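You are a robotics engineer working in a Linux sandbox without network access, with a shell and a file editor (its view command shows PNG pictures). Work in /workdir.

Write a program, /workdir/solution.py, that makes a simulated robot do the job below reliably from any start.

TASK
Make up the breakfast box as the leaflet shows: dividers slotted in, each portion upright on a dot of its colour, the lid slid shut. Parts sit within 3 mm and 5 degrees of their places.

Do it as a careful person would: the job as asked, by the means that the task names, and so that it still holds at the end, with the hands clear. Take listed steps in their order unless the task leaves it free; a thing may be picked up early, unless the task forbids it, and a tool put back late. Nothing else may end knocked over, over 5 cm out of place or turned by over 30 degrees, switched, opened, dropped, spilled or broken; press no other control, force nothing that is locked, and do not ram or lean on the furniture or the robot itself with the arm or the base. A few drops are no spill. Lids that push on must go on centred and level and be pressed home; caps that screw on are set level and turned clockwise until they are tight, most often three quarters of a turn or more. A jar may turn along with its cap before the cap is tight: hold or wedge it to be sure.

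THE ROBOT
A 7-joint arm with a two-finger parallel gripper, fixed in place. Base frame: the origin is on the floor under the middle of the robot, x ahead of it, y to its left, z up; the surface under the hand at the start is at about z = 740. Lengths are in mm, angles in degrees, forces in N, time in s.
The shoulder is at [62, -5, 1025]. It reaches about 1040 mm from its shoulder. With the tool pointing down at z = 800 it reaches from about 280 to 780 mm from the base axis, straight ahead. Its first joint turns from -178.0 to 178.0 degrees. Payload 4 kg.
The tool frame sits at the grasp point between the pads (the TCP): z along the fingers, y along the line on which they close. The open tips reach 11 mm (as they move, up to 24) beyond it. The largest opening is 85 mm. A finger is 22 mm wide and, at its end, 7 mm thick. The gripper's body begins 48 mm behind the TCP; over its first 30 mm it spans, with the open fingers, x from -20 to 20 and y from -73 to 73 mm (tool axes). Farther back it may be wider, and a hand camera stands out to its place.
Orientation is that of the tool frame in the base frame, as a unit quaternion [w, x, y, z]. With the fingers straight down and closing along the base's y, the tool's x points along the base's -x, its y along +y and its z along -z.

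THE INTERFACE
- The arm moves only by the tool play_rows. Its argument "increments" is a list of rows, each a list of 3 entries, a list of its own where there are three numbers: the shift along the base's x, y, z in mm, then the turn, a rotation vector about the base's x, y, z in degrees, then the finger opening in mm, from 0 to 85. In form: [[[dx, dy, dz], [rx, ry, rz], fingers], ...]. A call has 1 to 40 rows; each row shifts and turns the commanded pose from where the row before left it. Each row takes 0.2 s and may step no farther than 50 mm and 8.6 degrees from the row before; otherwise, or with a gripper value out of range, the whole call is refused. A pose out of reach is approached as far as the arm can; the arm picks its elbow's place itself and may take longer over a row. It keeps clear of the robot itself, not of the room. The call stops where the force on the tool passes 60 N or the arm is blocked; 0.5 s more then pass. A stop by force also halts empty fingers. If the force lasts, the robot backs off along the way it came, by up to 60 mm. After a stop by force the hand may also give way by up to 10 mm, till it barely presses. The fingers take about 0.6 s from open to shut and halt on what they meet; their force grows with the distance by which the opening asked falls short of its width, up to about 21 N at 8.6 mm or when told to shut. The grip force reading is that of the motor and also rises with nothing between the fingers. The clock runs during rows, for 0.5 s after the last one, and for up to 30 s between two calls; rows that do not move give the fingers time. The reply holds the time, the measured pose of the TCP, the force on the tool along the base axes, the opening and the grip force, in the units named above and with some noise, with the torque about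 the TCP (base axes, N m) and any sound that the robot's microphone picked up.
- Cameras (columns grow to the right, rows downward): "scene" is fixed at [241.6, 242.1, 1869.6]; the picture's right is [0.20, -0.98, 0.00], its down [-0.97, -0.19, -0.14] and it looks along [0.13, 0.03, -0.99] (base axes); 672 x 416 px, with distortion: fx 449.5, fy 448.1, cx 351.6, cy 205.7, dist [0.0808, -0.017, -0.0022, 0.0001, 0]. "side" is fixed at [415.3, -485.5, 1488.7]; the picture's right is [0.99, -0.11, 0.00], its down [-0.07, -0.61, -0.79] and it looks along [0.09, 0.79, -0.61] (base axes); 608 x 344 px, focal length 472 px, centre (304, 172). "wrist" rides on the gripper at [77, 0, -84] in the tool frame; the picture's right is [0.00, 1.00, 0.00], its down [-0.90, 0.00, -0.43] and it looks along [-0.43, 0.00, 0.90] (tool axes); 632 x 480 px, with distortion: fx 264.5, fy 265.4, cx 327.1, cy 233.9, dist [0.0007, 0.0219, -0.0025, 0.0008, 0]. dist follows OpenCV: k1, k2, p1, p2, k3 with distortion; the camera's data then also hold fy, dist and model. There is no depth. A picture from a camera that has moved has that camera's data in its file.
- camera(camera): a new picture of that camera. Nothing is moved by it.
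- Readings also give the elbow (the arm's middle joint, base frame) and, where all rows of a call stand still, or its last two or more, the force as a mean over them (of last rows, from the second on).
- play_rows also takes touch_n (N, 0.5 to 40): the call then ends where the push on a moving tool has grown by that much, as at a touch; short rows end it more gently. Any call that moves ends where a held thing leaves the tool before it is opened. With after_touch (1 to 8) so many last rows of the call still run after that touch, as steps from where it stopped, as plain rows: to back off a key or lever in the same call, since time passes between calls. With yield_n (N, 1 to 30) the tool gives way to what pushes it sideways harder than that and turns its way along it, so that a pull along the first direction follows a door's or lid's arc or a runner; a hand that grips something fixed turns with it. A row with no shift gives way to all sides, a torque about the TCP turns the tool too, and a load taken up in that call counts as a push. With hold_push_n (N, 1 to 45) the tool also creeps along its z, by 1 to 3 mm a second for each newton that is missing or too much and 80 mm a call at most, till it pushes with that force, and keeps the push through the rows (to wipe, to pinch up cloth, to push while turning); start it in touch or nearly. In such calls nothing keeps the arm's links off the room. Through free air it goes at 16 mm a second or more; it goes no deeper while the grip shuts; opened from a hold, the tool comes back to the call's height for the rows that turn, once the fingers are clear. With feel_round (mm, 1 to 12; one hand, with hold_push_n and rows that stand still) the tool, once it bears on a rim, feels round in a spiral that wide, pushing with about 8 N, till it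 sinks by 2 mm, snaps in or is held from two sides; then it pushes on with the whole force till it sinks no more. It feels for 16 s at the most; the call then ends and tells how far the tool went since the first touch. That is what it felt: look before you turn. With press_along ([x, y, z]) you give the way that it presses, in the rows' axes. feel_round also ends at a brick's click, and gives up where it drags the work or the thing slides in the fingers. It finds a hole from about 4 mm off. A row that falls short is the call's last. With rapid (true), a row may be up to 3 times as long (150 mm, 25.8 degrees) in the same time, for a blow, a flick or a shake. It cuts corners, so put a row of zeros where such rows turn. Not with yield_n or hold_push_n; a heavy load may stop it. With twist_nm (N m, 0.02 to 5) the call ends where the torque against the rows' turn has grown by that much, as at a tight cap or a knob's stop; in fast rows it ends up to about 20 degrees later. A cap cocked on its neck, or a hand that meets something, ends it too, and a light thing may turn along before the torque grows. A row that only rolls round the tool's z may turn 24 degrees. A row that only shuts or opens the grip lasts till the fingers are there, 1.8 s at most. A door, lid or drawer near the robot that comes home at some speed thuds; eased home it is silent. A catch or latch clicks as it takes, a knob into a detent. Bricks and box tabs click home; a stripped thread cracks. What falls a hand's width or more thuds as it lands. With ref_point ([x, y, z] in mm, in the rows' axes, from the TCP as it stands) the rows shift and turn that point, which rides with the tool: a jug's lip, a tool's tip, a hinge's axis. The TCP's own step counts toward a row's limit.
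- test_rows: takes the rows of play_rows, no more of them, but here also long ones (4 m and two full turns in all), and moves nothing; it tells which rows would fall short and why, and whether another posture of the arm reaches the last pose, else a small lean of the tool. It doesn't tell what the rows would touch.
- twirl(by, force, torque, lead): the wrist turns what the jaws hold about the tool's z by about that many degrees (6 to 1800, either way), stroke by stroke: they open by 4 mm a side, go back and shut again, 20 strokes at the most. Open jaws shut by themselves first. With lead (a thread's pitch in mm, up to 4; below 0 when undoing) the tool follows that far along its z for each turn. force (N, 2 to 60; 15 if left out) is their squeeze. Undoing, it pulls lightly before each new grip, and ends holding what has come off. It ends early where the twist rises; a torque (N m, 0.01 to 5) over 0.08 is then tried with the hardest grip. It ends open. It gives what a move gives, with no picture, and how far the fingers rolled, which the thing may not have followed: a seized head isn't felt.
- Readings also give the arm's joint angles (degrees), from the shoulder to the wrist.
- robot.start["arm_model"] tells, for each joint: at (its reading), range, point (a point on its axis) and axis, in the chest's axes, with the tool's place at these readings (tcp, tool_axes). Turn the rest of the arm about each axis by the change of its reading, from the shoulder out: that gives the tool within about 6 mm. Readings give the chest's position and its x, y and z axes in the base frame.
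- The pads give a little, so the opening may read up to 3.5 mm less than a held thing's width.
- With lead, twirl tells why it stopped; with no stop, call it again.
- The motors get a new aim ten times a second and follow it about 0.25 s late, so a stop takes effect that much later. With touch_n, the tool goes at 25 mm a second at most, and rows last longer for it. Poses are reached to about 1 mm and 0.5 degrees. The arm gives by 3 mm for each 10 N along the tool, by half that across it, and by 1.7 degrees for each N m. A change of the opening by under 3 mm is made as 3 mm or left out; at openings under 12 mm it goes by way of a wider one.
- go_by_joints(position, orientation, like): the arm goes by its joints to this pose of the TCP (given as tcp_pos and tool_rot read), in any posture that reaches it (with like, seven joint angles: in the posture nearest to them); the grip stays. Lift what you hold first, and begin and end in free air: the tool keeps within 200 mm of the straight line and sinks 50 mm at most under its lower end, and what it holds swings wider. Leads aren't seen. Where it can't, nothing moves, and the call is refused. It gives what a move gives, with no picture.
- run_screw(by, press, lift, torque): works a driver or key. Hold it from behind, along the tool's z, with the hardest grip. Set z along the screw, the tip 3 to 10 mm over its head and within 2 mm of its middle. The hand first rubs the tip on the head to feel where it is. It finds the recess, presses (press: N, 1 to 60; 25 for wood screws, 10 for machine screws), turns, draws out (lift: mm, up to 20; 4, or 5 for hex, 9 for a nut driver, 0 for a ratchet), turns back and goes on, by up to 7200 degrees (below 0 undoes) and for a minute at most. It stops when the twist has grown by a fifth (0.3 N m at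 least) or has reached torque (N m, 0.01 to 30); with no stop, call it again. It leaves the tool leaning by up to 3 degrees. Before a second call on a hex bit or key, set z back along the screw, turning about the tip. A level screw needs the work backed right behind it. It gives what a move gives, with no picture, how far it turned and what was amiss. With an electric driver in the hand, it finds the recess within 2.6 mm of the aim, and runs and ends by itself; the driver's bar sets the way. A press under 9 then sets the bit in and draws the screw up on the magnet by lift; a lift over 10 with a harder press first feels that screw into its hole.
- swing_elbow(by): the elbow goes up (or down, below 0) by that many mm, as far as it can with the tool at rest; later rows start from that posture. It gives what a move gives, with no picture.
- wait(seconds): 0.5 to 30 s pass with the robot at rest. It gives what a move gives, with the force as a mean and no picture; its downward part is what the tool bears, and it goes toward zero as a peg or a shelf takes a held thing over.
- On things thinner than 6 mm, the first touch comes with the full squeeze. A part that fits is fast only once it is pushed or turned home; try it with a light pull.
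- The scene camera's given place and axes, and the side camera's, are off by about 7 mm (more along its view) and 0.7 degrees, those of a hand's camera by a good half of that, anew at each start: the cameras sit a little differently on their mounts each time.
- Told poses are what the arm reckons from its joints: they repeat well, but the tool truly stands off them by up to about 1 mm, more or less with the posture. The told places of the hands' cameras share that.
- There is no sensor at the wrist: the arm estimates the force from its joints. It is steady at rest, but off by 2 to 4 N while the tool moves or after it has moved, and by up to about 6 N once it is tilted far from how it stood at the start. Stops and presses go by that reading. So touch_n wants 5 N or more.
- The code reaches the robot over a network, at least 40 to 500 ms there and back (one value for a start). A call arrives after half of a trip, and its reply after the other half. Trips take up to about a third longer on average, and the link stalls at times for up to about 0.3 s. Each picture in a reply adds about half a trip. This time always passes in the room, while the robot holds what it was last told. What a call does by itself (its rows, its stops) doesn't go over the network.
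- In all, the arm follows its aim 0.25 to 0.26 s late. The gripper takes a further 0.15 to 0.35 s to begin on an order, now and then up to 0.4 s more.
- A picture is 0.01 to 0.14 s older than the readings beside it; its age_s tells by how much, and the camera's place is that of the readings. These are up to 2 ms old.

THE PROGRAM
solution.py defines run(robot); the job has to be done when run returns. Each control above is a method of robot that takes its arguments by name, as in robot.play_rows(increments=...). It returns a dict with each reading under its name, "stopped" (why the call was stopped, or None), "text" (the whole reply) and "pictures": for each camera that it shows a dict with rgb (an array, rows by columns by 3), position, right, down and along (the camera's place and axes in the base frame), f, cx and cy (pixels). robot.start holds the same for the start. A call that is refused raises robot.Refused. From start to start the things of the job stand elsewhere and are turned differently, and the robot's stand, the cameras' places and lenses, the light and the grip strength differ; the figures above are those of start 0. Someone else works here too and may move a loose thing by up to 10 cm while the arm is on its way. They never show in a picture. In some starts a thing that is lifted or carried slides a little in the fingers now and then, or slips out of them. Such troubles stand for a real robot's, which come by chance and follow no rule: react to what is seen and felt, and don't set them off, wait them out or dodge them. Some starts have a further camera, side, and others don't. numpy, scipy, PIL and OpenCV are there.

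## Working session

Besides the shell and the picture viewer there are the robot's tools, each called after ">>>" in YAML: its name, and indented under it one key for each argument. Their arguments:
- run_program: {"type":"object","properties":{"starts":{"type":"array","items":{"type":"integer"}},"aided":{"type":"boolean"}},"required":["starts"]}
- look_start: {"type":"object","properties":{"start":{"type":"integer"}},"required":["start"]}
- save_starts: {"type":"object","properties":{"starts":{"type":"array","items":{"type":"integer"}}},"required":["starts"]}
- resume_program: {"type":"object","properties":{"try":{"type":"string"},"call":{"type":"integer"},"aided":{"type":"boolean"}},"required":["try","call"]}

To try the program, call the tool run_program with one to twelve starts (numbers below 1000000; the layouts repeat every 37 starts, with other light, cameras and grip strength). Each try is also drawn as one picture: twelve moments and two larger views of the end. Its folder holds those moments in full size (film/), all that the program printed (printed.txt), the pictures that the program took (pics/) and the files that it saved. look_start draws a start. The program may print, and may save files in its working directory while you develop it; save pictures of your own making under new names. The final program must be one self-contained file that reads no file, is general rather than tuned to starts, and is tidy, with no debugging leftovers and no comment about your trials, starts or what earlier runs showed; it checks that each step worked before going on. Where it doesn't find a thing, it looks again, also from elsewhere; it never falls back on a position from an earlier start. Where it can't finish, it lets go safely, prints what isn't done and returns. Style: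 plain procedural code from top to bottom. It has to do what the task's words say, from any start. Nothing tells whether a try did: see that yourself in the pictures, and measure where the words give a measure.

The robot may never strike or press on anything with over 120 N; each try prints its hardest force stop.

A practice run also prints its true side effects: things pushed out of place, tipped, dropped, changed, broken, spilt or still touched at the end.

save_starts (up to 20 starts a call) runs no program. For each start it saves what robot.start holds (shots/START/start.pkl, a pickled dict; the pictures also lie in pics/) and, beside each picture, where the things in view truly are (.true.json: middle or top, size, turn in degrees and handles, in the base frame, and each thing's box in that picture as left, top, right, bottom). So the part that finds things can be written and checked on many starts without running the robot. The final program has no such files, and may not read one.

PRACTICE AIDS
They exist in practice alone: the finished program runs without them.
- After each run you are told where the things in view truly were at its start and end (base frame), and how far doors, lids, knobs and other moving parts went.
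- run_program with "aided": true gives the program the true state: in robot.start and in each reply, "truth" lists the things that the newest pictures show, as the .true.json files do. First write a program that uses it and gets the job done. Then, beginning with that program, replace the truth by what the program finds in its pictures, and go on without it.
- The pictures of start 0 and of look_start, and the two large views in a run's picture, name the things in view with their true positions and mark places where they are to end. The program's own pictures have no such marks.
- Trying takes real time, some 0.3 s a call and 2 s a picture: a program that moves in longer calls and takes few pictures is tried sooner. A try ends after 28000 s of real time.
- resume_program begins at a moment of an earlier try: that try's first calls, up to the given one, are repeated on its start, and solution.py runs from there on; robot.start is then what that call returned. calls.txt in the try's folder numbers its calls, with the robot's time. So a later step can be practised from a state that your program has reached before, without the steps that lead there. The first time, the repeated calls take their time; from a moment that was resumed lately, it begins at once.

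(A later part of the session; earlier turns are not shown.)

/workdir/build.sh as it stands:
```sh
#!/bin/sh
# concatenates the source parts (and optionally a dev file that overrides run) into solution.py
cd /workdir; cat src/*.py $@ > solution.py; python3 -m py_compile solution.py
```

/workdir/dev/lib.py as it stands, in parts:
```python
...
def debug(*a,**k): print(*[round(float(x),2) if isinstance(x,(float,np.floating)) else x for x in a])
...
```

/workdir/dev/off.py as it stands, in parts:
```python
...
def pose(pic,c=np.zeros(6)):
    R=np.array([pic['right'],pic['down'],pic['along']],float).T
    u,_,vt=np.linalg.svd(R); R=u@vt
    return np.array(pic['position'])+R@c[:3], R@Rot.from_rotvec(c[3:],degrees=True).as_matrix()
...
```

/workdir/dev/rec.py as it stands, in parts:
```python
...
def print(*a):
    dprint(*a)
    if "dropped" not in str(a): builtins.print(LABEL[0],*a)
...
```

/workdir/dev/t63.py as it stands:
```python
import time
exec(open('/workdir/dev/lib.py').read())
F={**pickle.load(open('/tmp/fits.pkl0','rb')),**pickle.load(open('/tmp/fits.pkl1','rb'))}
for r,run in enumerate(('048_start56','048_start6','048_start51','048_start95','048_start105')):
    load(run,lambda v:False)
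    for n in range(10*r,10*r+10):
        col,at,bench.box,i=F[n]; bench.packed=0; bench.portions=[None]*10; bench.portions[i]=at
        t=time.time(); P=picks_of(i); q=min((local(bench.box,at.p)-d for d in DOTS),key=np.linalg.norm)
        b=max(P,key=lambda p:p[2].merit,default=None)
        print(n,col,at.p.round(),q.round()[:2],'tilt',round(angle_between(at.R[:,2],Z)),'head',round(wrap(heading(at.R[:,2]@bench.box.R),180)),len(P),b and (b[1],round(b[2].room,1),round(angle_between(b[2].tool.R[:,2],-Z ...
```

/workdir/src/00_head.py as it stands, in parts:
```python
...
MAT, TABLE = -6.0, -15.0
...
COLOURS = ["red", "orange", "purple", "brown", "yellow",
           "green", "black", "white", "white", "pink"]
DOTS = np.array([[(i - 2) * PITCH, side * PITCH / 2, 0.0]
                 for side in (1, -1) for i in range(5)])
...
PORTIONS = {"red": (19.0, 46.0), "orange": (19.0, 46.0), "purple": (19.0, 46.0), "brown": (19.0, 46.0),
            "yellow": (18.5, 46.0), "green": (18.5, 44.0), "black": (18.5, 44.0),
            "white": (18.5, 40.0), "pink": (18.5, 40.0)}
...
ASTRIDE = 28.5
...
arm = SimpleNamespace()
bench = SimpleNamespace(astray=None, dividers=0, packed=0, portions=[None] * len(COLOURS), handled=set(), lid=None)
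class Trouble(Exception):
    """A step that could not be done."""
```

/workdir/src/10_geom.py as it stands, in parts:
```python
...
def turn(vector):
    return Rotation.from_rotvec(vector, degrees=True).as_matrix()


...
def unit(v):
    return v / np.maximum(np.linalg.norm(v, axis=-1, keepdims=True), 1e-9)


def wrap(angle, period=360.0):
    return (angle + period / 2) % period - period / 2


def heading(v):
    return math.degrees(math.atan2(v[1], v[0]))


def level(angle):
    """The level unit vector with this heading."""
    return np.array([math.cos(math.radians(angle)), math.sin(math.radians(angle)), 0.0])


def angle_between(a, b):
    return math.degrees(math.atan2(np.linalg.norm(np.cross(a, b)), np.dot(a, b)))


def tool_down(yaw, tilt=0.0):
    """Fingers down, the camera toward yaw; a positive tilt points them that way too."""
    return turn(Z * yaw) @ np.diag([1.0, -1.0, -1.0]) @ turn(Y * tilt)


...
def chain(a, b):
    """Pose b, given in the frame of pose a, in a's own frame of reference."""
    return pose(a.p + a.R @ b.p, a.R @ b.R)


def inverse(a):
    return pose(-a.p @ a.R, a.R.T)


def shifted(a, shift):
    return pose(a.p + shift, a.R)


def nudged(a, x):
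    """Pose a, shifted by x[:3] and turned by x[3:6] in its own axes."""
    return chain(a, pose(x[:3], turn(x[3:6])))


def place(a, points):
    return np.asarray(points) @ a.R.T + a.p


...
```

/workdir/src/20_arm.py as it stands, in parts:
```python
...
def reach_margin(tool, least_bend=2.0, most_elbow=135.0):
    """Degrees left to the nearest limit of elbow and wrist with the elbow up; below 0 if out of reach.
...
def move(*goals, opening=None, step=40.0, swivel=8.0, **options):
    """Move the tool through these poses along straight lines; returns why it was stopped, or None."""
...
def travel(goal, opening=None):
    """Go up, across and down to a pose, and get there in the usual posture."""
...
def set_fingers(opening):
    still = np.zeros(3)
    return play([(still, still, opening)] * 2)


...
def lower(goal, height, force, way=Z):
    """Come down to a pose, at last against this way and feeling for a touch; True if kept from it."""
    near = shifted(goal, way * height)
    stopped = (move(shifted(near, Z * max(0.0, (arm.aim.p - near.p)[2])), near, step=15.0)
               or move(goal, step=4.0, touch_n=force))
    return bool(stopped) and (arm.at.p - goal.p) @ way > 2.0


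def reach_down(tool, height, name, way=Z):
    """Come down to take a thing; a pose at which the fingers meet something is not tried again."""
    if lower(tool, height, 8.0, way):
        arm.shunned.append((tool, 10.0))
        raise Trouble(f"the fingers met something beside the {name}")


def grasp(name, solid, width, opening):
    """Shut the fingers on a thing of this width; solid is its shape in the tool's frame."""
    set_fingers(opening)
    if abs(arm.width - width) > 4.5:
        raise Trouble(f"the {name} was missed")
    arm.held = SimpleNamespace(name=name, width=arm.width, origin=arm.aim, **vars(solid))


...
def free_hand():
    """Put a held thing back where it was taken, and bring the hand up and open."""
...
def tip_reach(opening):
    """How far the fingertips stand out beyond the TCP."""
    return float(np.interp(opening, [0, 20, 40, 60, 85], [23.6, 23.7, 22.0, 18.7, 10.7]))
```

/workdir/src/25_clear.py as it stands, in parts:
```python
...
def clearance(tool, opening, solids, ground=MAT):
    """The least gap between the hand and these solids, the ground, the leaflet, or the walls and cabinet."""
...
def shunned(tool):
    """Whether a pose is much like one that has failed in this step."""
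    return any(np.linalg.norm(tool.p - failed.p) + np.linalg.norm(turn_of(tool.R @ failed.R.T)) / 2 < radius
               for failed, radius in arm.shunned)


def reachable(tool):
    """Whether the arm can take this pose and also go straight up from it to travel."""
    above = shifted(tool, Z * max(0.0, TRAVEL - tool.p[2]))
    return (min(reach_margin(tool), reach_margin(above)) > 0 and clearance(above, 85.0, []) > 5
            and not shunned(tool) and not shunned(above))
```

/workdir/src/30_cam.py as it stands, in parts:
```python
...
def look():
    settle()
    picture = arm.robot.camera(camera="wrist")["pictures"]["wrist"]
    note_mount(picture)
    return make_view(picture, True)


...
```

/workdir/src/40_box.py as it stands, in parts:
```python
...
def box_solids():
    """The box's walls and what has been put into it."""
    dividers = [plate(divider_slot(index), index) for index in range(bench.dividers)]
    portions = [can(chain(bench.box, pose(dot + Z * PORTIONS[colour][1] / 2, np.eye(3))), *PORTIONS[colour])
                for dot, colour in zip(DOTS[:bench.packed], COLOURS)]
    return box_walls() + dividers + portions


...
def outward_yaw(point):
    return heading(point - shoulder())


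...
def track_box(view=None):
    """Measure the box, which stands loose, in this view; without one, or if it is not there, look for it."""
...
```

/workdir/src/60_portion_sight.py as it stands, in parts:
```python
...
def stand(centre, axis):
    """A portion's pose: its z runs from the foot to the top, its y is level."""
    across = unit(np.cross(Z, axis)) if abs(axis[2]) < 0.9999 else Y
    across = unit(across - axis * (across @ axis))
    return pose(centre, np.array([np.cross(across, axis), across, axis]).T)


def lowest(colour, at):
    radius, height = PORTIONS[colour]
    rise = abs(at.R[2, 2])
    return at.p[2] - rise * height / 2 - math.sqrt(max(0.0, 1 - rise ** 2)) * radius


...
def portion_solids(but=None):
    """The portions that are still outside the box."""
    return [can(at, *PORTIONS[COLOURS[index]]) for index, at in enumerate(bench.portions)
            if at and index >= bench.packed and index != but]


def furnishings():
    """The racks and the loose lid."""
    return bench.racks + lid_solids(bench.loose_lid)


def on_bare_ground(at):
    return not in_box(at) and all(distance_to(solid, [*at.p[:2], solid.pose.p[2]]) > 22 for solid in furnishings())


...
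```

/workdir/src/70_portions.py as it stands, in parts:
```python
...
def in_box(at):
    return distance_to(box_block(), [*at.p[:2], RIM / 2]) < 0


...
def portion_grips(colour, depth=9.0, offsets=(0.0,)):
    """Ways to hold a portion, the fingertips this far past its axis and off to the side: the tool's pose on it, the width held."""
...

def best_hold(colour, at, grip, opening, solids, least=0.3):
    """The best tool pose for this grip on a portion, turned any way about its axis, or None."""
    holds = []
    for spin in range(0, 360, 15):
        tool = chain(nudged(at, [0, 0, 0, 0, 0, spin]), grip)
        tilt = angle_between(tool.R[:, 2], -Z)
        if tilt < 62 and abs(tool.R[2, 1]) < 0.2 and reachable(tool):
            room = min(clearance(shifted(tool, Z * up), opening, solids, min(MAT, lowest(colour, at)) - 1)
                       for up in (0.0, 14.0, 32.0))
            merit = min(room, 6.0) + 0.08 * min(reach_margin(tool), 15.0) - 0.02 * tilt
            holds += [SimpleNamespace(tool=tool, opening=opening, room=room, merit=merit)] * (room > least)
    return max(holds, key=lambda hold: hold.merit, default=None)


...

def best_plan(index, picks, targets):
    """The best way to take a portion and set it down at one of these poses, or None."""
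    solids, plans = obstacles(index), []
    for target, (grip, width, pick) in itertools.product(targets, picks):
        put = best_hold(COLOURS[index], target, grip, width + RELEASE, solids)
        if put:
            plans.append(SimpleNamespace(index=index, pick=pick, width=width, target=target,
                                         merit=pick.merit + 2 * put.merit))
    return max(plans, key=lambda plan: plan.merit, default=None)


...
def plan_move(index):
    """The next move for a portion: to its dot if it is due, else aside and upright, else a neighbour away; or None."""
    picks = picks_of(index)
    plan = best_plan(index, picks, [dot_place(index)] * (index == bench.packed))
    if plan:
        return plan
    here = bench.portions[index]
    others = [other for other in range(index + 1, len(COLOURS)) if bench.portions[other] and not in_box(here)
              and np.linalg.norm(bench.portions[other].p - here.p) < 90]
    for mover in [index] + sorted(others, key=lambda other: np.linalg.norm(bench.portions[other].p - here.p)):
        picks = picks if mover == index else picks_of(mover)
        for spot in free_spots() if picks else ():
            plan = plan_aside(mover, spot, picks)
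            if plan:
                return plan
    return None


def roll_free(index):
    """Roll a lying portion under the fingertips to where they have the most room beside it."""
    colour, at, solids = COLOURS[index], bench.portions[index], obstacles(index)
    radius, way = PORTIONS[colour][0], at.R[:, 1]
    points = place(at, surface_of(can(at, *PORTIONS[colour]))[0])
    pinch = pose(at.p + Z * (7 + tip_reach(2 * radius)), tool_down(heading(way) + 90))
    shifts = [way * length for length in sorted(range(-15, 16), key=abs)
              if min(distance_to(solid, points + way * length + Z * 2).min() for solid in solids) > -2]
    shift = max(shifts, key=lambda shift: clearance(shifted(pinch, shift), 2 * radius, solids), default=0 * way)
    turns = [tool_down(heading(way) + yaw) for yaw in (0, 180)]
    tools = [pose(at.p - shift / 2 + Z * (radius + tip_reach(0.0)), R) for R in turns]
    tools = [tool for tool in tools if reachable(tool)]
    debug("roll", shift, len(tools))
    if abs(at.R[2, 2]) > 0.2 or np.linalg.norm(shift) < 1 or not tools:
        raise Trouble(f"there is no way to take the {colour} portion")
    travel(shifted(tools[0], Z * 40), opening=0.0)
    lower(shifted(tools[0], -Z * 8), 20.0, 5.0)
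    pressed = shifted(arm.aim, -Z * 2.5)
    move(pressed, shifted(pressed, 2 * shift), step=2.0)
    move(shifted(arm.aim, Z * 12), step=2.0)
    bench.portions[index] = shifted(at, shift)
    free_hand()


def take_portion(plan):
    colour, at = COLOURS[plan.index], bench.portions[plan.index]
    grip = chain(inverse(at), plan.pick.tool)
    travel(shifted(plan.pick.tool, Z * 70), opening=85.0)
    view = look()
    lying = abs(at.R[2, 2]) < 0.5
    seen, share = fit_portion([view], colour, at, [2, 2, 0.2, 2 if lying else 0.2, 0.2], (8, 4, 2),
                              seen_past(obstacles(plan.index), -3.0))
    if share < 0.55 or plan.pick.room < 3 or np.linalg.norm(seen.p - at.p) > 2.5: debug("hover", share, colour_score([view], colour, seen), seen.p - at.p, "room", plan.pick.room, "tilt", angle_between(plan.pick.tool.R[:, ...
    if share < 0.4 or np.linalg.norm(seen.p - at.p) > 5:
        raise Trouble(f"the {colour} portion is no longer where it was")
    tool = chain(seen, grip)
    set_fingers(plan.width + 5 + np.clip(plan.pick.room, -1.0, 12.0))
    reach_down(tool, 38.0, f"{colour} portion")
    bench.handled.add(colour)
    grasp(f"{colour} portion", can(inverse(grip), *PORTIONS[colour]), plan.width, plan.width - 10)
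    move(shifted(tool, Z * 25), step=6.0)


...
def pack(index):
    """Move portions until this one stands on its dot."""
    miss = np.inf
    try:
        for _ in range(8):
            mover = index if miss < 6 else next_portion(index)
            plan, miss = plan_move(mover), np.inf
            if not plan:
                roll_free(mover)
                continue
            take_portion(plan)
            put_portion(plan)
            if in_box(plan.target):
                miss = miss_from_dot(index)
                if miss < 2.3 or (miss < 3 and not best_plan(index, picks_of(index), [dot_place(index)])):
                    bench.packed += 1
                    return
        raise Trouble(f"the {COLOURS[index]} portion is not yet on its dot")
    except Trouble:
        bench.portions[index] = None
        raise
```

```bash
cd /workdir && python3 - <<'EOF'
s=open('src/70_portions.py').read()
a=s.index('def best_hold'); b=s.index('def best_plan')
s=s[:a]+'''def best_hold(colour, at, grip, opening, solids, least=0.3, skew=0.2):
    """The best tool pose for this grip on a portion, turned any way about its axis, or None."""
    holds = []
    for spin in range(0, 360, 15):
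        tool = chain(nudged(at, [0, 0, 0, 0, 0, spin]), grip)
        tilt = angle_between(tool.R[:, 2], -Z)
        if tilt < 62 and abs(tool.R[2, 1]) < skew and reachable(tool):
            room = min(clearance(shifted(tool, Z * up), opening, solids, min(MAT, lowest(colour, at)) - 1)
                       for up in (0.0, 14.0, 32.0))
            merit = min(room, 6.0) + 0.08 * min(reach_margin(tool), 15.0) - 0.02 * tilt
            holds += [SimpleNamespace(tool=tool, opening=opening, room=room, merit=merit)] * (room > least)
    return max(holds, key=lambda hold: hold.merit, default=None)


def obstacles(but):
    return box_solids() + furnishings() + portion_solids(but)


def picks_of(index):
    """The ways to take a portion from where it is, as (grip, width, hold); shallow grips only where room is short."""
    colour, at, solids = COLOURS[index], bench.portions[index], obstacles(index)
    tight = [(depth, offsets, 2.5, 0.45) for offsets in ((0.0,), (-13.0, -7.0, 7.0, 13.0)) for depth in (9.0, 2.0, -4.5)]
    picks = []
    for depth, offsets, slack, skew in [(9.0, (0.0,), 5.0, 0.2)] + tight * (not on_bare_ground(at)):
        for grip, width in portion_grips(colour, depth, offsets):
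            hold = best_hold(colour, at, grip, width + slack, solids, skew=skew)
            picks += [(grip, width, hold)] * bool(hold)
        if any(hold.room > 0.9 for _, _, hold in picks):
            break
    return picks


'''+s[b:]
a=s.index('def roll_free'); b=s.index('def take_portion')
s=s[:a]+'''def roll_portion(index, shift):
    """Roll a portion by this much under the shut fingertips."""
    colour, at = COLOURS[index], bench.portions[index]
    crest = at.p + Z * (at.p[2] - lowest(colour, at)) - shift / 2
    tool = max((pose(crest + Z * tip_reach(0.0), tool_down(heading(shift) + yaw)) for yaw in (0, 180)), key=reach_margin)
    debug("roll", shift, reach_margin(tool))
    travel(shifted(tool, Z * 40), opening=0.0)
    lower(shifted(tool, -Z * 8), 20.0, 5.0)
    pressed = shifted(arm.aim, -Z * 2.5)
    move(pressed, shifted(pressed, 1.8 * shift), step=2.0)
    move(shifted(arm.aim, Z * 12), step=2.0)
    free_hand()


def work_free(index):
    """Bring a portion that lies in a cell nearer to its middle; True once it lies from corner to corner.

    There the fingers can get down beside it. Their tips turn it, standing astride it.
    """
    colour, at, solids = COLOURS[index], bench.portions[index], obstacles(index)
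    radius, ahead = PORTIONS[colour][0], heading(at.R[:, 2])
    middle = min(place(bench.box, DOTS), key=lambda dot: np.linalg.norm(dot - at.p))
    if not in_box(at):
        raise Trouble(f"there is no way to take the {colour} portion")
    if at.p[2] > radius + 3 or abs(at.R[2, 2]) > 0.2:
        roll_portion(index, 8 * unit((middle - at.p) * [1, 1, 0]))
        return False
    opening = round(2 * math.sqrt(radius ** 2 - (ASTRIDE - radius) ** 2) + 2)
    height, ways = Z * (ASTRIDE + tip_reach(opening)), []
    for across, along, yaw, corner in itertools.product(range(-14, 15), (-5, 0, 5), (0, 180), (45, -45)):
        swing = wrap(heading(bench.box.R[:, 0]) + corner - ahead, 180.0)
        fork = pose(at.p * [1, 1, 0] + across * at.R[:, 1] + along * level(ahead) + height, tool_down(ahead + yaw))
        turned = pose(middle + height, tool_down(ahead + yaw + swing + 4 * np.sign(swing)))
        merit = (min(clearance(fork, opening, solids), 1.5) + 0.2 * min(reach_margin(fork), reach_margin(turned), 0.0)
                 - shunned(fork) - 0.08 * abs(across) - 0.03 * abs(along) - 0.01 * abs(swing))
        ways.append((merit, across, swing, fork, turned))
    _, across, swing, fork, turned = max(ways, key=lambda way: way[0])
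    debug("fork", _, across, swing, clearance(fork, opening, solids), reach_margin(fork), reach_margin(turned), arm.reading["time"])
    if abs(across) > 2:
        roll_portion(index, across * at.R[:, 1])
        return False
    travel(shifted(fork, Z * 45), opening=opening)
    reach_down(fork, 38.0, f"{colour} portion")
    move(pose(turned.p, fork.R), turned, step=2.0, swivel=3.0)
    debug("turned", arm.at.p - turned.p, arm.force)
    free_hand()
    bench.portions[index] = stand(middle + Z * radius, level(ahead + swing))
    return True


'''+s[b:]
s=s.replace('''    tool = chain(seen, grip)
    set_fingers(plan.width + 5 + np.clip(plan.pick.room, -1.0, 12.0))
''','''    tool = chain(seen, grip)
    if in_box(at) and clearance(tool, plan.pick.opening, obstacles(plan.index)) < 0.3:
        tool = plan.pick.tool
    set_fingers(plan.pick.opening + np.clip(plan.pick.room - 1, 0.0, 12.0))
''')
s=s.replace('''            if not plan:
                roll_free(mover)
                continue
''','''            if not plan and work_free(mover):
                plan = plan_move(mover)
            if not plan:
                continue
''')
open('src/70_portions.py','w').write(s)
s=open('src/20_arm.py').read()
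s=s.replace("if abs(arm.width - width) > 4.5:","if not width - 6 < arm.width < width + 4.5:")
open('src/20_arm.py','w').write(s)
EOF
grep -n "grasp(" src/*.py; cat >> dev/t63.py <<'EOF'
    for i in range(10):
      for h in (45,135):
        bench.portions=[None]*10; bench.portions[i]=stand(place(bench.box,DOTS[i])+Z*PORTIONS[COLOURS[i]][0],level(heading(bench.box.R[:,0])+h)); P=picks_of(i); b=max(P,key=lambda p:p[2].merit,default=None)
        print((len(P),b and round(b[2].room,1),b and round(b[2].tool.p[2]-22),round(max(reach_margin(pose(DOTS[i]+Z*51,tool_down(h+y))) for y in (0,180)))),end=' ')
    print()
EOF
python3 dev/t63.py | grep -v "tilt 90 .* None"
```

```text
src/20_arm.py:185:def grasp(name, solid, width, opening):
src/50_dividers.py:116:    grasp("divider", plate(inverse(hold.grip), index), THICK, 0.0)
src/55_fallen.py:117:    grasp("divider", plate(chain(inverse(arm.aim), at), index), width, width - 10)
src/70_portions.py:184:    grasp(f"{colour} portion", can(inverse(grip), *PORTIONS[colour]), plan.width, plan.width - 10)
src/80_lid.py:92:    grasp("lid", block(inverse(grip), np.zeros(3), LID), HANDLE[1], 0.0)
0 red [-130.   27.   23.] [-2. -7.] tilt 0 head -61 10 (38.0, 4.7, 10) t 3
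1 orange [-60.  38.  29.] [4. 5.] tilt 155 head -11 6 (38.0, 2.3, 24) t 2
2 purple [-38.  11.  57.] [ 26. -22.] tilt 0 head 65 24 (38.0, 18.2, 0) t 1
4 yellow [121.  31.  23.] [-6. -2.] tilt 0 head 35 11 (37.0, 1.5, 10) t 2
6 black [-126.  -43.   52.] [  2. -12.] tilt 173 head 3 9 (37.0, 4.3, 4) t 3
(0, None, None, 7) (5, 0.8, 24, 7) (4, 1.6, 24, 13) (4, 1.6, 24, 13) (4, 1.6, 24, 17) (4, 1.6, 24, 17) (4, 1.6, 24, 18) (4, 1.6, 24, 18) (4, 1.6, 23, 16) (2, 1.6, 23, 16) (4, 1.6, 23, 31) (1, 1.6, 23, 31) (4, 1.6, 23, 36) (4, 1.6, 23, 36) (8, 1.6, 23, 38) (8, 1.6, 23, 38) (8, 1.6, 23, 39) (8, 1.6, 23, 39) (6, 1.6, 23, 38) (8, 1.6, 23, 38) 
10 red [-128.   37.   23.] [-1.  4.] tilt 0 head -68 5 (38.0, 1.2, 30) t 2
13 brown [54. 30. 23.] [-11.  -1.] tilt 0 head -43 9 (38.0, 5.4, 5) t 2
15 green [-125.  -37.   26.] [ 3. -6.] tilt 118 head -9 0 None t 7
16 black [-88.  -9.  52.] [-24.  22.] tilt 90 head 38 22 (37.0, 7.3, 10) t 0
(0, None, None, -90) (3, 0.8, 25, -90) (3, 0.8, 25, -90) (3, 0.8, 25, -90) (3, 0.8, 25, -15) (3, 0.8, 25, -15) (3, 0.8, 25, -13) (3, 0.8, 25, -13) (7, 1.1, 24, -19) (0, None, None, -19) (2, 1.6, 24, 14) (1, 1.6, 24, 14) (4, 1.6, 24, 19) (4, 1.6, 24, 19) (8, 1.6, 24, 22) (8, 1.6, 24, 22) (8, 1.6, 24, 23) (8, 1.6, 24, 23) (6, 1.6, 24, 21) (8, 1.6, 24, 21) 
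20 red [-217.   40.   13.] [-89.   8.] tilt 90 head 1 15 (38.0, 11.3, 0) t 0
21 orange [-62.  35.  23.] [2. 3.] tilt 0 head -85 15 (38.0, 1.6, 15) t 3
23 brown [51. 31. 50.] [-13.  -1.] tilt 116 head 74 6 (38.0, 6.9, 6) t 0
24 yellow [132.  41.  23.] [4. 9.] tilt 0 head 21 16 (36.7, 2.7, 5) t 14
25 green [-136.  -21.   22.] [-8. 11.] tilt 0 head -87 12 (37.0, 7.1, 0) t 4
26 black [-74. -26.  22.] [-10.   6.] tilt 180 head 64 13 (37.0, 6.7, 0) t 4
27 white [-41. -19.  53.] [23. 12.] tilt 158 head -1 31 (37.0, 8.4, 2) t 1
29 pink [120. -21.  20.] [-8. 11.] tilt 0 head -45 9 (36.0, 4.8, 20) t 4
(2, 1.6, 24, 37) (2, 1.6, 24, 37) (4, 1.6, 24, 38) (3, 1.6, 24, 38) (4, 1.6, 24, 35) (4, 1.6, 24, 35) (4, 1.6, 24, 34) (4, 1.6, 24, 34) (4, 1.6, 23, 34) (2, 1.6, 23, 34) (4, 1.6, 23, 32) (1, 1.6, 23, 32) (4, 1.6, 23, 29) (2, 1.6, 23, 29) (8, 1.6, 23, 27) (7, 1.6, 23, 27) (8, 1.6, 23, 26) (8, 1.6, 23, 26) (6, 1.6, 23, 26) (8, 1.6, 23, 26) 
33 brown [71. 35. 24.] [7. 3.] tilt 180 head -19 8 (38.0, 1.7, 5) t 3
36 black [-140.  -44.   49.] [-11. -12.] tilt 40 head 9 17 (37.0, 5.3, 19) t 2
(2, 1.6, 24, 13) (2, 1.6, 24, 13) (4, 1.6, 24, 23) (2, 1.6, 24, 23) (4, 1.6, 24, 29) (4, 1.6, 24, 29) (4, 1.6, 24, 33) (4, 1.6, 24, 33) (4, 1.6, 23, 35) (2, 1.6, 23, 35) (4, 1.6, 23, 34) (1, 1.6, 23, 34) (4, 1.6, 23, 38) (2, 1.6, 23, 38) (6, 1.6, 23, 35) (6, 1.6, 23, 35) (8, 1.6, 23, 33) (8, 1.6, 23, 33) (6, 1.6, 23, 32) (8, 1.6, 23, 32) 
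42 purple [-5. 36. 19.] [-12.  -2.] tilt 89 head -90 0 None t 2
43 brown [100.  19.  53.] [31. -3.] tilt 90 head 90 4 (38.0, 16.9, 5) t 0
44 yellow [29. 24. 54.] [24. -9.] tilt 131 head 2 42 (37.0, 4.7, 21) t 0
45 green [-137.   -2.   22.] [-8.  4.] tilt 180 head 7 10 (37.0, 2.1, 15) t 4
46 black [-102.   -2.   52.] [26.  9.] tilt 90 head -85 8 (37.0, 12.4, 0) t 0
47 white [-34. -24.  54.] [-31.  -2.] tilt 180 head 31 17 (37.0, 6.6, 0) t 1
48 white [ 51. -39.  20.] [-9. -4.] tilt 180 head -47 10 (36.0, 3.6, 20) t 4
49 pink [ 79. -23.  52.] [16. 16.] tilt 136 head -14 41 (37.0, 12.2, 1) t 0
(0, None, None, 36) (2, 0.8, 24, 36) (4, 1.6, 23, 35) (2, 1.6, 23, 35) (4, 1.6, 23, 34) (3, 1.6, 23, 34) (4, 1.6, 23, 35) (4, 1.6, 23, 35) (4, 1.6, 23, 36) (2, 1.6, 23, 36) (4, 1.6, 23, 28) (1, 1.6, 23, 28) (4, 1.6, 23, 26) (2, 1.6, 23, 26) (8, 1.6, 23, 26) (8, 1.6, 23, 26) (8, 1.6, 23, 26) (8, 1.6, 23, 26) (6, 1.6, 23, 28) (8, 1.6, 23, 28) 
```

```bash
cd /workdir && python3 - <<'EOF'
s=open('src/70_portions.py').read()
a=s.index('def roll_portion'); b=s.index('def take_portion')
s=s[:a]+'''def tips_at(point, yaw, opening):
    """The tool with its fingertips at this point, leaning outward no more than the arm's reach asks for."""
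    turns = [turn(lean * level(outward_yaw(point) - 90)) @ tool_down(yaw) for lean in range(0, 26, 5)]
    tools = [pose(point - R[:, 2] * tip_reach(opening), R) for R in turns]
    return next((tool for tool in tools if reachable(tool)), None)


def roll_portion(index, shift):
    """Roll a portion by this much under the shut fingertips."""
    colour, at = COLOURS[index], bench.portions[index]
    crest = at.p + Z * (at.p[2] - lowest(colour, at)) - shift / 2
    tool = tips_at(crest, outward_yaw(crest) + wrap(heading(shift) - outward_yaw(crest), 180.0), 0.0)
    debug("roll", shift)
    if not tool or not in_box(at):
        raise Trouble(f"there is no way to take the {colour} portion")
    travel(shifted(tool, Z * 40), opening=0.0)
    lower(shifted(tool, -Z * 8), 20.0, 5.0)
    pressed = shifted(arm.aim, -Z * 2.5)
    move(pressed, shifted(pressed, 1.8 * shift), step=2.0)
    move(shifted(arm.aim, Z * 12), step=2.0)
    free_hand()


def work_free(index):
    """Bring a portion that lies in a cell nearer to its middle; True once it lies from corner to corner.

    Only then can the fingers get down beside it. Their tips turn it, standing astride it.
    """
    colour, at, solids = COLOURS[index], bench.portions[index], obstacles(index)
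    radius, ahead = PORTIONS[colour][0], heading(at.R[:, 2])
    middle = min(place(bench.box, DOTS), key=lambda dot: np.linalg.norm(dot - at.p))
    opening, ways = round(2 * math.sqrt(radius ** 2 - (ASTRIDE - radius) ** 2) + 2), []
    for corner in (45, -45) if at.p[2] < radius + 3 and abs(at.R[2, 2]) < 0.2 and in_box(at) else ():
        swing = wrap(heading(bench.box.R[:, 0]) + corner - ahead, 180.0)
        goal = stand(middle + Z * radius, level(ahead + swing))
        for yaw in (ahead, ahead + 180) if picks_of(index, goal) else ():
            turned = tips_at(middle + Z * ASTRIDE, yaw + swing + 4 * np.sign(swing), opening)
            for across, along in itertools.product(range(-14, 15), (-5, 0, 5)):
                fork = tips_at([*at.p[:2], middle[2] + ASTRIDE] + across * at.R[:, 1] + along * level(ahead), yaw, opening)
                if fork and turned:
                    merit = min(clearance(fork, opening, solids), 1.5) - np.abs([across, along, swing]) @ [0.08, 0.03, 0.01]
                    ways.append((merit, across, fork, turned, goal))
    if not ways:
        roll_portion(index, 8 * unit((middle - at.p) * [1, 1, 0]))
        return False
    _, across, fork, turned, goal = max(ways, key=lambda way: way[0])
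    debug("fork", _, across, clearance(fork, opening, solids), angle_between(fork.R[:, 2], -Z), arm.reading["time"])
    if abs(across) > 2:
        roll_portion(index, across * at.R[:, 1])
        return False
    travel(shifted(fork, Z * 45), opening=opening)
    reach_down(fork, 38.0, f"{colour} portion")
    move(pose(turned.p, fork.R), turned, step=2.0, swivel=3.0)
    debug("turned", arm.at.p - turned.p, arm.force)
    free_hand()
    bench.portions[index] = goal
    return True


'''+s[b:]
s=s.replace('''def picks_of(index):
    """The ways to take a portion from where it is, as''','''def picks_of(index, at):
    """The ways to take a portion from this pose, as''').replace('''    colour, at, solids = COLOURS[index], bench.portions[index], obstacles(index)
    tight =''','''    colour, solids = COLOURS[index], obstacles(index)
    tight =''')
s=s.replace('''    picks = picks_of(index)
    plan = best_plan''','''    here = bench.portions[index]
    picks = picks_of(index, here)
    plan = best_plan''').replace('''    here = bench.portions[index]
    others =''','''    others =''').replace("else picks_of(mover)","else picks_of(mover, bench.portions[mover])").replace("picks_of(index), [dot","picks_of(index, bench.portions[index]), [dot")
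s=s.replace('''    view = look()
    lying = abs''','''    view = look()
    if in_box(at):
        inside = chain(inverse(bench.box), at)
        track_box(view)
        at = chain(bench.box, inside)
    lying = abs''').replace("        tool = plan.pick.tool\n","        tool = chain(at, grip)\n")
open('src/70_portions.py','w').write(s)
EOF
grep -n "def outward_yaw" -A4 src/*.py; grep -n "def track_box" -A22 src/40_box.py; python3 -c "
exec(open('dev/lib.py').read())
print(turn(10*level(90-90))@tool_down(0)[:,2])"; ./build.sh dev/rec.py dev/pdrops.py
```

```text
src/40_box.py:74:def outward_yaw(point):
src/40_box.py-75-    return heading(point - shoulder())
src/40_box.py-76-
src/40_box.py-77-
src/40_box.py-78-def find_box():
188:def track_box(view=None):
189-    """Measure the box, which stands loose, in this view; without one, or if it is not there, look for it."""
190-    known = bench.box
191-    if view:
192-        bench.box, share = fit_box([view], known)
193-        if share > 0.6:
194-            return
195-    for distance, yaw, tilt in ((290.0, 0, 20), (380.0, 40, 25), (380.0, -40, 10)):
196-        view = look_at(known.p + Z * 30, distance, outward_yaw(known.p) + yaw, tilt)
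197-        for start in (known, spot_rim(view, known)):
198-            bench.box, share = fit_box([view], start)
199-            if share > 0.6:
200-                return
201-    bench.box = known
202-    raise Trouble("the box was lost from sight")
203-
204-
[ 0.    0.17 -0.98]
```

>>> run_program:
  starts: [56,51,95]
  aided: true

```text
start 56: the program ran to its end; ended at 852 s after 462 calls; force stops 0; side effects: none; picture: runs/049_start56/film.png
truly, at the start (base frame, mm): long divider middle [406.0, 420.0, 770.0], turned -45.0 degrees; short divider middle [175.0, 688.0, 770.0], turned 45.0 degrees; short divider middle [204.0, 658.0, 770.0], turned 45.0 degrees; short divider middle [234.0, 629.0, 770.0], turned 45.0 degrees; short divider middle [264.0, 599.0, 770.0], turned 45.0 degrees; strawberry jam jar middle [683.0, 102.0, 772.0], turned -134.0 degrees; marmalade jar middle [830.0, 223.0, 772.0], turned 23.0 degrees; plum jam jar middle [786.0, 113.0, 759.0], turned 41.0 degrees; nut spread jar middle [499.0, 181.0, 772.0], turned -45.0 degrees; biscuit roll middle [665.0, 346.0, 772.0], turned -45.0 degrees; green tea tin middle [554.0, 133.0, 771.0], turned 120.0 degrees; ground coffee tin middle [815.0, 81.0, 762.0], turned -21.0 degrees; creamer tub middle [622.0, 266.0, 769.0], turned 170.0 degrees; creamer tub middle [612.0, 39.0, 769.0], turned 35.0 degrees; sugar drum middle [743.0, 264.0, 769.0], turned 10.0 degrees; sliding lid middle [339.0, 353.0, 760.0], turned -45.0 degrees
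truly, at the end (base frame, mm): long divider middle [477.0, 490.0, 772.0], turned -45.0 degrees; short divider middle [545.0, 423.0, 772.0], turned 45.0 degrees; short divider middle [499.0, 468.0, 772.0], turned 45.0 degrees; short divider middle [454.0, 513.0, 772.0], turned 45.0 degrees; short divider middle [409.0, 559.0, 772.0], turned 45.0 degrees; strawberry jam jar middle [408.0, 603.0, 778.0], turned -72.0 degrees; marmalade jar middle [789.0, 388.0, 759.0], turned 120.0 degrees; plum jam jar middle [786.0, 113.0, 759.0], turned 41.0 degrees; nut spread jar middle [493.0, 181.0, 772.0], turned -45.0 degrees; biscuit roll middle [665.0, 346.0, 772.0], turned -45.0 degrees; green tea tin middle [555.0, 130.0, 771.0], turned 119.0 degrees; ground coffee tin middle [815.0, 81.0, 762.0], turned -21.0 degrees; creamer tub middle [622.0, 266.0, 769.0], turned 170.0 degrees; creamer tub middle [612.0, 39.0, 769.0], turned 35.0 degrees; sugar drum middle [743.0, 264.0, 769.0], turned 10.0 degrees; sliding lid middle [339.0, 353.0, 760.0], turned -45.0 degrees
p1 Trouble there is no way to take the orange portion
p1 Trouble there is no way to take the orange portion
p1 Trouble there is no way to take the orange portion
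p1 Trouble there is no way to take the orange portion
p1 Not done: the orange portion, the purple portion, the brown portion, the yellow portion, the green portion, the black portion, the white portion, the white portion, the pink portion, the lid

start 51: the program ran to its end; ended at 3189 s after 1591 calls; force stops 0; side effects: none; picture: runs/049_start51/film.png
truly, at the start (base frame, mm): long divider middle [300.0, 385.0, 770.0], turned -45.0 degrees; short divider middle [69.0, 653.0, 770.0], turned 45.0 degrees; short divider middle [98.0, 623.0, 770.0], turned 45.0 degrees; short divider middle [128.0, 593.0, 770.0], turned 45.0 degrees; short divider middle [158.0, 564.0, 770.0], turned 45.0 degrees; strawberry jam jar middle [716.0, 97.0, 759.0], turned -139.0 degrees; marmalade jar middle [615.0, -7.0, 759.0], turned 45.0 degrees; plum jam jar middle [571.0, 223.0, 772.0], turned 51.0 degrees; nut spread jar middle [457.0, 110.0, 772.0], turned 105.0 degrees; biscuit roll middle [639.0, 90.0, 772.0], turned -69.0 degrees; green tea tin middle [708.0, 218.0, 771.0], turned 27.0 degrees; ground coffee tin middle [644.0, 286.0, 771.0], turned 113.0 degrees; creamer tub middle [522.0, 75.0, 769.0], turned 0.0 degrees; creamer tub middle [497.0, 233.0, 769.0], turned 122.0 degrees; sugar drum middle [511.0, 158.0, 769.0], turned -102.0 degrees; sliding lid middle [233.0, 318.0, 760.0], turned -45.0 degrees
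truly, at the end (base frame, mm): long divider middle [372.0, 455.0, 772.0], turned -45.0 degrees; short divider middle [441.0, 387.0, 772.0], turned 45.0 degrees; short divider middle [395.0, 432.0, 772.0], turned 45.0 degrees; short divider middle [350.0, 477.0, 772.0], turned 45.0 degrees; short divider middle [304.0, 523.0, 772.0], turned 45.0 degrees; strawberry jam jar middle [444.0, 420.0, 774.0], turned -45.0 degrees; marmalade jar middle [615.0, -7.0, 759.0], turned 45.0 degrees; plum jam jar middle [571.0, 223.0, 772.0], turned 51.0 degrees; nut spread jar middle [457.0, 110.0, 772.0], turned 105.0 degrees; biscuit roll middle [639.0, 90.0, 772.0], turned -69.0 degrees; green tea tin middle [708.0, 218.0, 771.0], turned 27.0 degrees; ground coffee tin middle [644.0, 286.0, 771.0], turned 113.0 degrees; creamer tub middle [522.0, 75.0, 769.0], turned 0.0 degrees; creamer tub middle [497.0, 233.0, 769.0], turned 122.0 degrees; sugar drum middle [511.0, 158.0, 769.0], turned -102.0 degrees; sliding lid middle [233.0, 318.0, 760.0], turned -45.0 degrees
p0 Trouble the red portion is not yet on its dot
p0 Trouble the red portion is not yet on its dot
p0 Trouble the red portion is not yet on its dot
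p0 Trouble the red portion is not yet on its dot
p0 Not done: the red portion, the orange portion, the purple portion, the brown portion, the yellow portion, the green portion, the black portion, the white portion, the white portion, the pink portion, the lid

start 95: the program ran to its end; ended at 2664 s after 1065 calls; force stops 0; side effects: none; picture: runs/049_start95/film.png
truly, at the start (base frame, mm): long divider middle [300.0, 455.0, 770.0], turned -45.0 degrees; short divider middle [69.0, 723.0, 770.0], turned 45.0 degrees; short divider middle [98.0, 694.0, 770.0], turned 45.0 degrees; short divider middle [128.0, 664.0, 770.0], turned 45.0 degrees; short divider middle [158.0, 634.0, 770.0], turned 45.0 degrees; strawberry jam jar middle [608.0, 206.0, 772.0], turned 165.0 degrees; marmalade jar middle [676.0, 235.0, 772.0], turned -128.0 degrees; plum jam jar middle [470.0, 94.0, 772.0], turned 143.0 degrees; nut spread jar middle [558.0, 375.0, 772.0], turned 45.0 degrees; biscuit roll middle [653.0, 144.0, 767.0], turned 70.0 degrees; green tea tin middle [545.0, 165.0, 771.0], turned 125.0 degrees; ground coffee tin middle [448.0, 192.0, 771.0], turned -84.0 degrees; creamer tub middle [559.0, 301.0, 769.0], turned -143.0 degrees; creamer tub middle [769.0, 207.0, 760.0], turned 152.0 degrees; sugar drum middle [564.0, 24.0, 760.0], turned -57.0 degrees; sliding lid middle [233.0, 389.0, 760.0], turned -45.0 degrees
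truly, at the end (base frame, mm): long divider middle [373.0, 524.0, 772.0], turned -42.0 degrees; short divider middle [445.0, 460.0, 772.0], turned 48.0 degrees; short divider middle [404.0, 490.0, 789.0], turned 41.0 degrees; short divider middle [350.0, 546.0, 772.0], turned 48.0 degrees; short divider middle [302.0, 589.0, 772.0], turned 48.0 degrees; strawberry jam jar middle [594.0, 232.0, 772.0], turned -100.0 degrees; marmalade jar middle [676.0, 235.0, 772.0], turned -128.0 degrees; plum jam jar middle [470.0, 94.0, 772.0], turned 143.0 degrees; nut spread jar middle [558.0, 375.0, 772.0], turned 45.0 degrees; biscuit roll middle [653.0, 144.0, 767.0], turned 70.0 degrees; green tea tin middle [545.0, 165.0, 771.0], turned 125.0 degrees; ground coffee tin middle [448.0, 192.0, 771.0], turned -84.0 degrees; creamer tub middle [559.0, 301.0, 769.0], turned -143.0 degrees; creamer tub middle [769.0, 207.0, 760.0], turned 152.0 degrees; sugar drum middle [564.0, 24.0, 760.0], turned -57.0 degrees; sliding lid middle [233.0, 389.0, 760.0], turned -45.0 degrees
p0 Trouble the fingers met something beside the red portion
p0 Trouble the red portion is not yet on its dot
p0 Trouble the red portion was missed
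p0 Trouble the red portion is not yet on its dot
p0 Not done: the red portion, the orange portion, the purple portion, the brown portion, the yellow portion, the green portion, the black portion, the white portion, the white portion, the pink portion, the lid
```

```bash
cd /workdir && for r in 56 51 95; do echo "== $r"; grep -v "^s[0-4] \|top \[" runs/049_start$r/debug.txt | cut -c1-150 | sed 's/play_rows stopped in row//; s/the force on the tool changed by as much/touch/' | head -70; done
```

```text
== 56
--- drop 0 3 15 374.6
Trouble dropped
p0 set [ 0.6 -0.4 -0.1] [ 0.1 -1.8  3.9]
--- drop 1 4 13 651.4
Trouble dropped
p1 roll [-6.6 -4.6 -0. ]
Trouble there is no way to take the orange portion
p1 roll [-6.5 -4.6 -0. ]
Trouble there is no way to take the orange portion
p1 roll [-6.6 -4.6 -0. ]
Trouble there is no way to take the orange portion
p1 roll [-6.5 -4.6 -0. ]
Trouble there is no way to take the orange portion
Not done: the orange portion, the purple portion, the brown portion, the yellow portion, the green portion, the black portion, the white portion, the 
box [0.3 0.8 0. ] -0.1 stra -0.1,-1.2; marm 165.3,116.2 TILT 90; plum 357.6,-16.4 TILT 90; nut  102.4,-175.5; bisc 107.3,-1.2; gree 182.3,-167.7; grou
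box at [-0.1  0.6  0.3] -0.0 cpu 139
== 51
p0 held red po 0.67 [-0.7  0.3  2.8] [-0. -0.  0.] true-seen [ 1.5  0.2 -0.5]
p0 held red po 0.57 [-0.8 -0.1  2.2] [-0.  0.  0.] true-seen [ 0.7 -0.4 -2. ]
--- drop 0 10 17 470.5
Trouble dropped
p0 far [78.3 26.7 18.6] 0.24
p0 near [77.1 29.3 16.2] 0.18
p0 stray [75.5 26.1 18.9] 0.76 90.0
p0 at [75.5 26.1 18.9] err [ 0.6 -0.4  0.8] tilt 90.0 90 head 88.58
p0 fork 0.36 -7 1.86 5.0 596.1
p0 roll [ 7.  -0.2  0. ]
   STOP p0 612.0  5: touch a [72. 27. 60.]
p0 far [78.8 28.2 19.9] 0.25
p0 near [75.4 30.1 16.8] 0.18
p0 stray [75.6 26.2 18.4] 0.78 90.0
p0 at [75.6 26.2 18.4] err [ 0.6 -0.3  0.2] tilt 90.0 90 head 89.35
p0 fork 0.35 -7 1.64 5.0 674.2
p0 roll [ 7.  -0.1 -0. ]
   STOP p0 688.3  6: touch a [72. 27. 60.]
p0 far [77.2 27.  18.1] 0.24
p0 near [77.4 28.8 20.1] 0.18
p0 stray [75.5 26.4 18.5] 0.76 90.0
p0 at [75.5 26.4 18.5] err [ 0.6 -0.1  0.3] tilt 90.0 90 head 89.54
p0 fork 0.24 -7 1.39 5.0 747.0
p0 roll [ 7.  -0.1  0. ]
   STOP p0 760.8  5: touch a [72. 27. 60.]
p0 far [76.8 26.4 19.6] 0.24
p0 near [76.6 29.4 17.4] 0.18
p0 stray [75.7 26.2 18.9] 0.76 90.0
p0 at [75.7 26.2 18.9] err [ 0.7 -0.4  0.7] tilt 90.0 90 head 88.99
p0 fork 0.35 -7 1.72 5.0 821.8
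p0 roll [ 7.  -0.1 -0. ]
   STOP p0 835.6  5: touch a [72. 26. 60.]
p0 far [76.9 26.3 20.6] 0.24
p0 near [77.4 30.1 18.8] 0.19
p0 stray [75.6 26.2 18.6] 0.77 90.0
p0 at [75.6 26.2 18.6] err [ 0.7 -0.3  0.4] tilt 90.0 90 head 89.03
p0 fork 0.35 -7 1.68 5.0 895.6
p0 roll [ 7.  -0.1  0. ]
   STOP p0 909.3  6: touch a [72. 26. 60.]
p0 far [76.6 26.9 19.9] 0.25
p0 near [76.5 28.  19.9] 0.19
p0 stray [75.8 26.2 19.1] 0.78 90.0
p0 at [75.8 26.2 19.1] err [ 0.9 -0.3  0.9] tilt 90.0 90 head 88.96
p0 fork 0.35 -7 1.66 5.0 970.4
p0 roll [ 7.  -0.1 -0. ]
   STOP p0 983.6  5: touch a [72. 26. 60.]
p0 far [76.6 25.9 21.7] 0.24
p0 near [75.3 27.8 20. ] 0.16
p0 stray [75.9 26.5 18.5] 0.74 90.0
p0 at [75.9 26.5 18.5] err [0.9 0.  0.3] tilt 90.0 90 head 89.88
p0 fork 0.15 -6 1.23 5.0 1044.3
p0 roll [ 6. -0. -0.]
   STOP p0 1058.0  5: touch a [72. 27. 60.]
p0 far [76.3 26.4 19.1] 0.25
p0 near [78.9 26.8 18.8] 0.19
p0 stray [75.9 26.3 18.8] 0.79 90.0
p0 at [75.9 26.3 18.8] err [ 1.  -0.3  0.6] tilt 90.0 90 head 89.54
p0 fork 0.35 -7 1.56 5.0 1119.1
p0 roll [ 7.  -0.1  0. ]
   STOP p0 1132.7  5: touch a [72. 27. 60.]
Trouble the red portion is not yet on its dot
p0 far [76.7 26.5 24.9] 0.22
p0 near [77.8 27.2 17.8] 0.16
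p0 stray [76.  26.2 18.8] 0.73 90.0
p0 at [76.  26.2 18.8] err [ 0.3 -1.   0.6] tilt 90.0 90 head 89.34
p0 fork 0.35 -7 1.64 5.0 1256.1
p0 roll [ 7.  -0.1  0. ]
   STOP p0 1269.2  5: touch a [73. 27. 60.]
p0 far [76.4 26.8 18.8] 0.24
p0 near [76.3 30.4 17.9] 0.18
== 95
--- drop 0 12 17 421.1
Trouble dropped
p0 far [13.7 33.2 19.2] 0.33
p0 near [11.8 36.8 20.9] 0.23
p0 stray [11.1 32.9 18.9] 0.75 90.0
p0 at [11.1 32.9 18.9] err [ 0.  -0.4  0.1] tilt 90.0 90 head 89.23
p0 fork -1.17 -5 -0.33 5.0 571.5
p0 roll [ 5.  -0.1 -0. ]
   STOP p0 589.0  5: touch a [ 9. 33. 62.]
p0 far [11.6 39.4 29.3] 0.32
p0 near [14.4 38.1 19.8] 0.2
p0 stray [11.7 41.6 19.2] 0.75 90.0
p0 at [11.7 41.6 19.2] err [0.6 8.3 0.4] tilt 90.0 90 head 89.49
p0 fork -2.81 0 -2.22 10.0 666.4
   STOP p0 681.2  10: touch  [12. 43. 59.]
Trouble the fingers met something beside the red portion
p0 far [13.6 32.6 21. ] 0.33
p0 near [13.4 34.9 20.4] 0.17
p0 stray [11.6 32.8 18.7] 0.73 88.99
p0 at [11.6 32.8 18.7] err [ 0.5 -0.4 -0.1] tilt 88.99 90 head 90.52
p0 fork -1.25 -5 -0.41 5.0 833.9
p0 roll [ 5.  0. -0.]
   STOP p0 853.6  5: touch a [ 8. 33. 61.]
p0 far [11.9 37.4 18.7] 0.3
p0 near [13.9 35.7 20.7] 0.27
p0 stray [11.5 32.9 18.7] 0.76 90.0
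p0 at [11.5 32.9 18.7] err [-0.2 -1.1 -0.1] tilt 90.0 90 head 90.04
p0 fork -1.26 -5 -0.41 5.0 930.2
p0 roll [5. 0. 0.]
   STOP p0 946.1  5: touch a [10. 33. 61.]
p0 far [12.2 38.3 24.5] 0.29
p0 near [13.9 35.3 20.5] 0.23
p0 stray [11.6 32.9 18.8] 0.73 90.0
p0 at [11.6 32.9 18.8] err [-0.2 -1.  -0.1] tilt 90.0 90 head 89.87
p0 fork -1.3 -4 -0.53 5.0 1024.3
p0 roll [ 4. -0.  0.]
   STOP p0 1040.5  5: touch a [ 9. 34. 61.]
p0 far [12.3 38.7 19.2] 0.29
p0 near [12.5 35.5 19.1] 0.26
p0 stray [11.6 33.  18.6] 0.75 90.0
p0 at [11.6 33.  18.6] err [-0.2 -1.  -0.2] tilt 90.0 90 head 90.05
p0 fork -1.35 -4 -0.58 5.0 1116.1
p0 roll [4. 0. 0.]
   STOP p0 1132.7  6: touch a [10. 34. 61.]
p0 far [12.7 39.7 26.8] 0.3
p0 near [13.8 33.9 21.8] 0.21
p0 stray [11.7 33.1 18.6] 0.78 89.67
p0 at [11.7 33.1 18.6] err [-0.1 -0.9 -0.2] tilt 89.67 90 head 90.03
p0 fork -1.38 -4 -0.61 5.0 1210.2
p0 roll [ 4.  0. -0.]
   STOP p0 1225.7  5: touch a [10. 33. 61.]
p0 far [12.9 33.  20.5] 0.3
p0 near [12.9 36.5 17.4] 0.22
p0 stray [11.7 32.7 18.9] 0.75 90.0
p0 at [11.7 32.7 18.9] err [-0.  -1.3  0. ] tilt 90.0 90 head 90.06
p0 fork -1.12 -5 -0.27 5.0 1300.1
p0 roll [5. 0. 0.]
   STOP p0 1315.6  5: touch a [10. 33. 61.]
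p0 far [13.2 34.6 21.6] 0.3
p0 near [14.4 34.8 22.1] 0.18
p0 stray [11.9 33.  18.8] 0.69 90.0
p0 at [11.9 33.  18.8] err [ 0.1 -1.  -0. ] tilt 90.0 90 head 89.93
p0 fork -1.27 -4 -0.5 5.0 1394.2
p0 roll [ 4. -0.  0.]
   STOP p0 1411.4  5: touch a [ 9. 33. 61.]
p0 far [12.3 38.9 23.3] 0.3
p0 near [13.5 35.8 19.4] 0.25
p0 stray [12.1 34.4 18.6] 0.73 95.97
p0 at [12.1 34.4 18.6] err [ 0.3  0.4 -0.2] tilt 84.03 90 head 89.38
p0 fork -0.52 -5 0.48 15.0 1491.2
```

```bash
cd /workdir && grep -v "^s[0-4] \|top \[\|far \|near \|stray" runs/049_start95/debug.txt | cut -c1-150 | sed 's/play_rows stopped in row//; s/the force on the tool changed by as much/touch/' | tail -42; ls runs/049_start56/film | tail -4
```

```text
   STOP p0 1511.8  5: touch a [ 9. 34. 61.]
Trouble the red portion is not yet on its dot
p0 at [14.7 35.4 20.7] err [2.2 2.2 1.9] tilt 74.2 90 head 94.57
p0 take 38.0 room 1.15 tilt 10.8 tip [-0.1  1.7 -8.6] to [ 236. -102.   13.] 1681.5
p0 hover 0.41 0.16 [-0.8  4.8 -0. ] room 1.15 tilt 10.8
Trouble the red portion was missed
p0 at [-7.1 27.5 18.3] err [-0.4 -0.8 -0.6] tilt 90.0 90 head 93.86
p0 fork -0.73 9 0.58 5.0 1864.6
p0 roll [-9.  -0.6 -0. ]
   STOP p0 1885.2  5: touch a [-2. 29. 61.]
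p0 at [-7.7 27.7 18.6] err [ 0.3 -0.7 -0.2] tilt 90.0 90 head 93.16
p0 fork -1.02 8 0.22 5.0 1969.9
p0 roll [-8.  -0.4 -0. ]
   STOP p0 1990.1  5: touch a [-3. 28. 61.]
p0 at [-8.2 27.5 19. ] err [-0.2 -0.9  0.2] tilt 90.0 90 head 93.65
p0 fork -0.7 7 0.45 5.0 2072.8
p0 roll [-7.  -0.4  0. ]
   STOP p0 2093.7  5: touch a [-4. 28. 60.]
p0 at [-7.5 27.6 18.8] err [-0.2 -1.5  0. ] tilt 90.0 90 head 93.39
p0 fork -0.87 8 0.36 5.0 2176.2
p0 roll [-8.  -0.5  0. ]
   STOP p0 2196.5  5: touch a [-3. 28. 61.]
p0 at [-7.6 27.6 19. ] err [ 0.4 -0.7  0.2] tilt 90.0 90 head 93.02
p0 fork -1.02 8 0.22 5.0 2281.6
p0 roll [-8.  -0.4  0. ]
   STOP p0 2302.3  5: touch a [-4. 27. 61.]
p0 at [-8.2 30.7 19.1] err [-0.2  2.4  0.2] tilt 90.0 90 head 93.22
p0 fork -0.11 -6 0.82 5.0 2386.0
p0 roll [6.  0.3 0. ]
   STOP p0 2405.9  5: touch a [-10.  31.  61.]
p0 at [-0.1 28.1 18.5] err [ 0.2 -1.  -0.4] tilt 90.0 90 head 93.74
p0 fork -1.07 0 -0.48 5.0 2487.5
p0 turned [-0.7 -1.  -0.6] [1.4 0.4 2. ]
p0 take 36.9 room 1.57 tilt 0.0 tip [-0.   0.   4.7] to [ 236. -102.   13.] 2525.5
p0 hover 0.63 0.16 [-2.6  1.9 -0.1] room 1.57 tilt 0.0
p0 held red po 0.62 [-3.   0.4 -0.1] [-0.   0.1  0. ] true-seen [-0.6  0.1  1.4]
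p0 held red po 0.59 [-1.8 -0.2  2.5] [ 0.   0.4 -0. ] true-seen [ 0.9 -0.4 -0.3]
p0 held red po 0.67 [-1.1  0.   2.3] [-0.  -0.4  0. ] true-seen [ 0.4  0.2 -1.8]
Trouble the red portion is not yet on its dot
Not done: the red portion, the orange portion, the purple portion, the brown portion, the yellow portion, the green portion, the black portion, the wh
box [6.  1.2 0. ] 2.3 stra 229.4,-33.4; marm 287.8,24.2; plum 231.3,-218.9; nut  106.2,-16.4; bisc 332.4,-58.4 TILT 17; gree 238.6,-115.9; grou 148.9,
box at [3.4 1.8 0.4] 3.0 cpu 704
08_470s.png
09_580s.png
10_787s.png
11_852s.png
```

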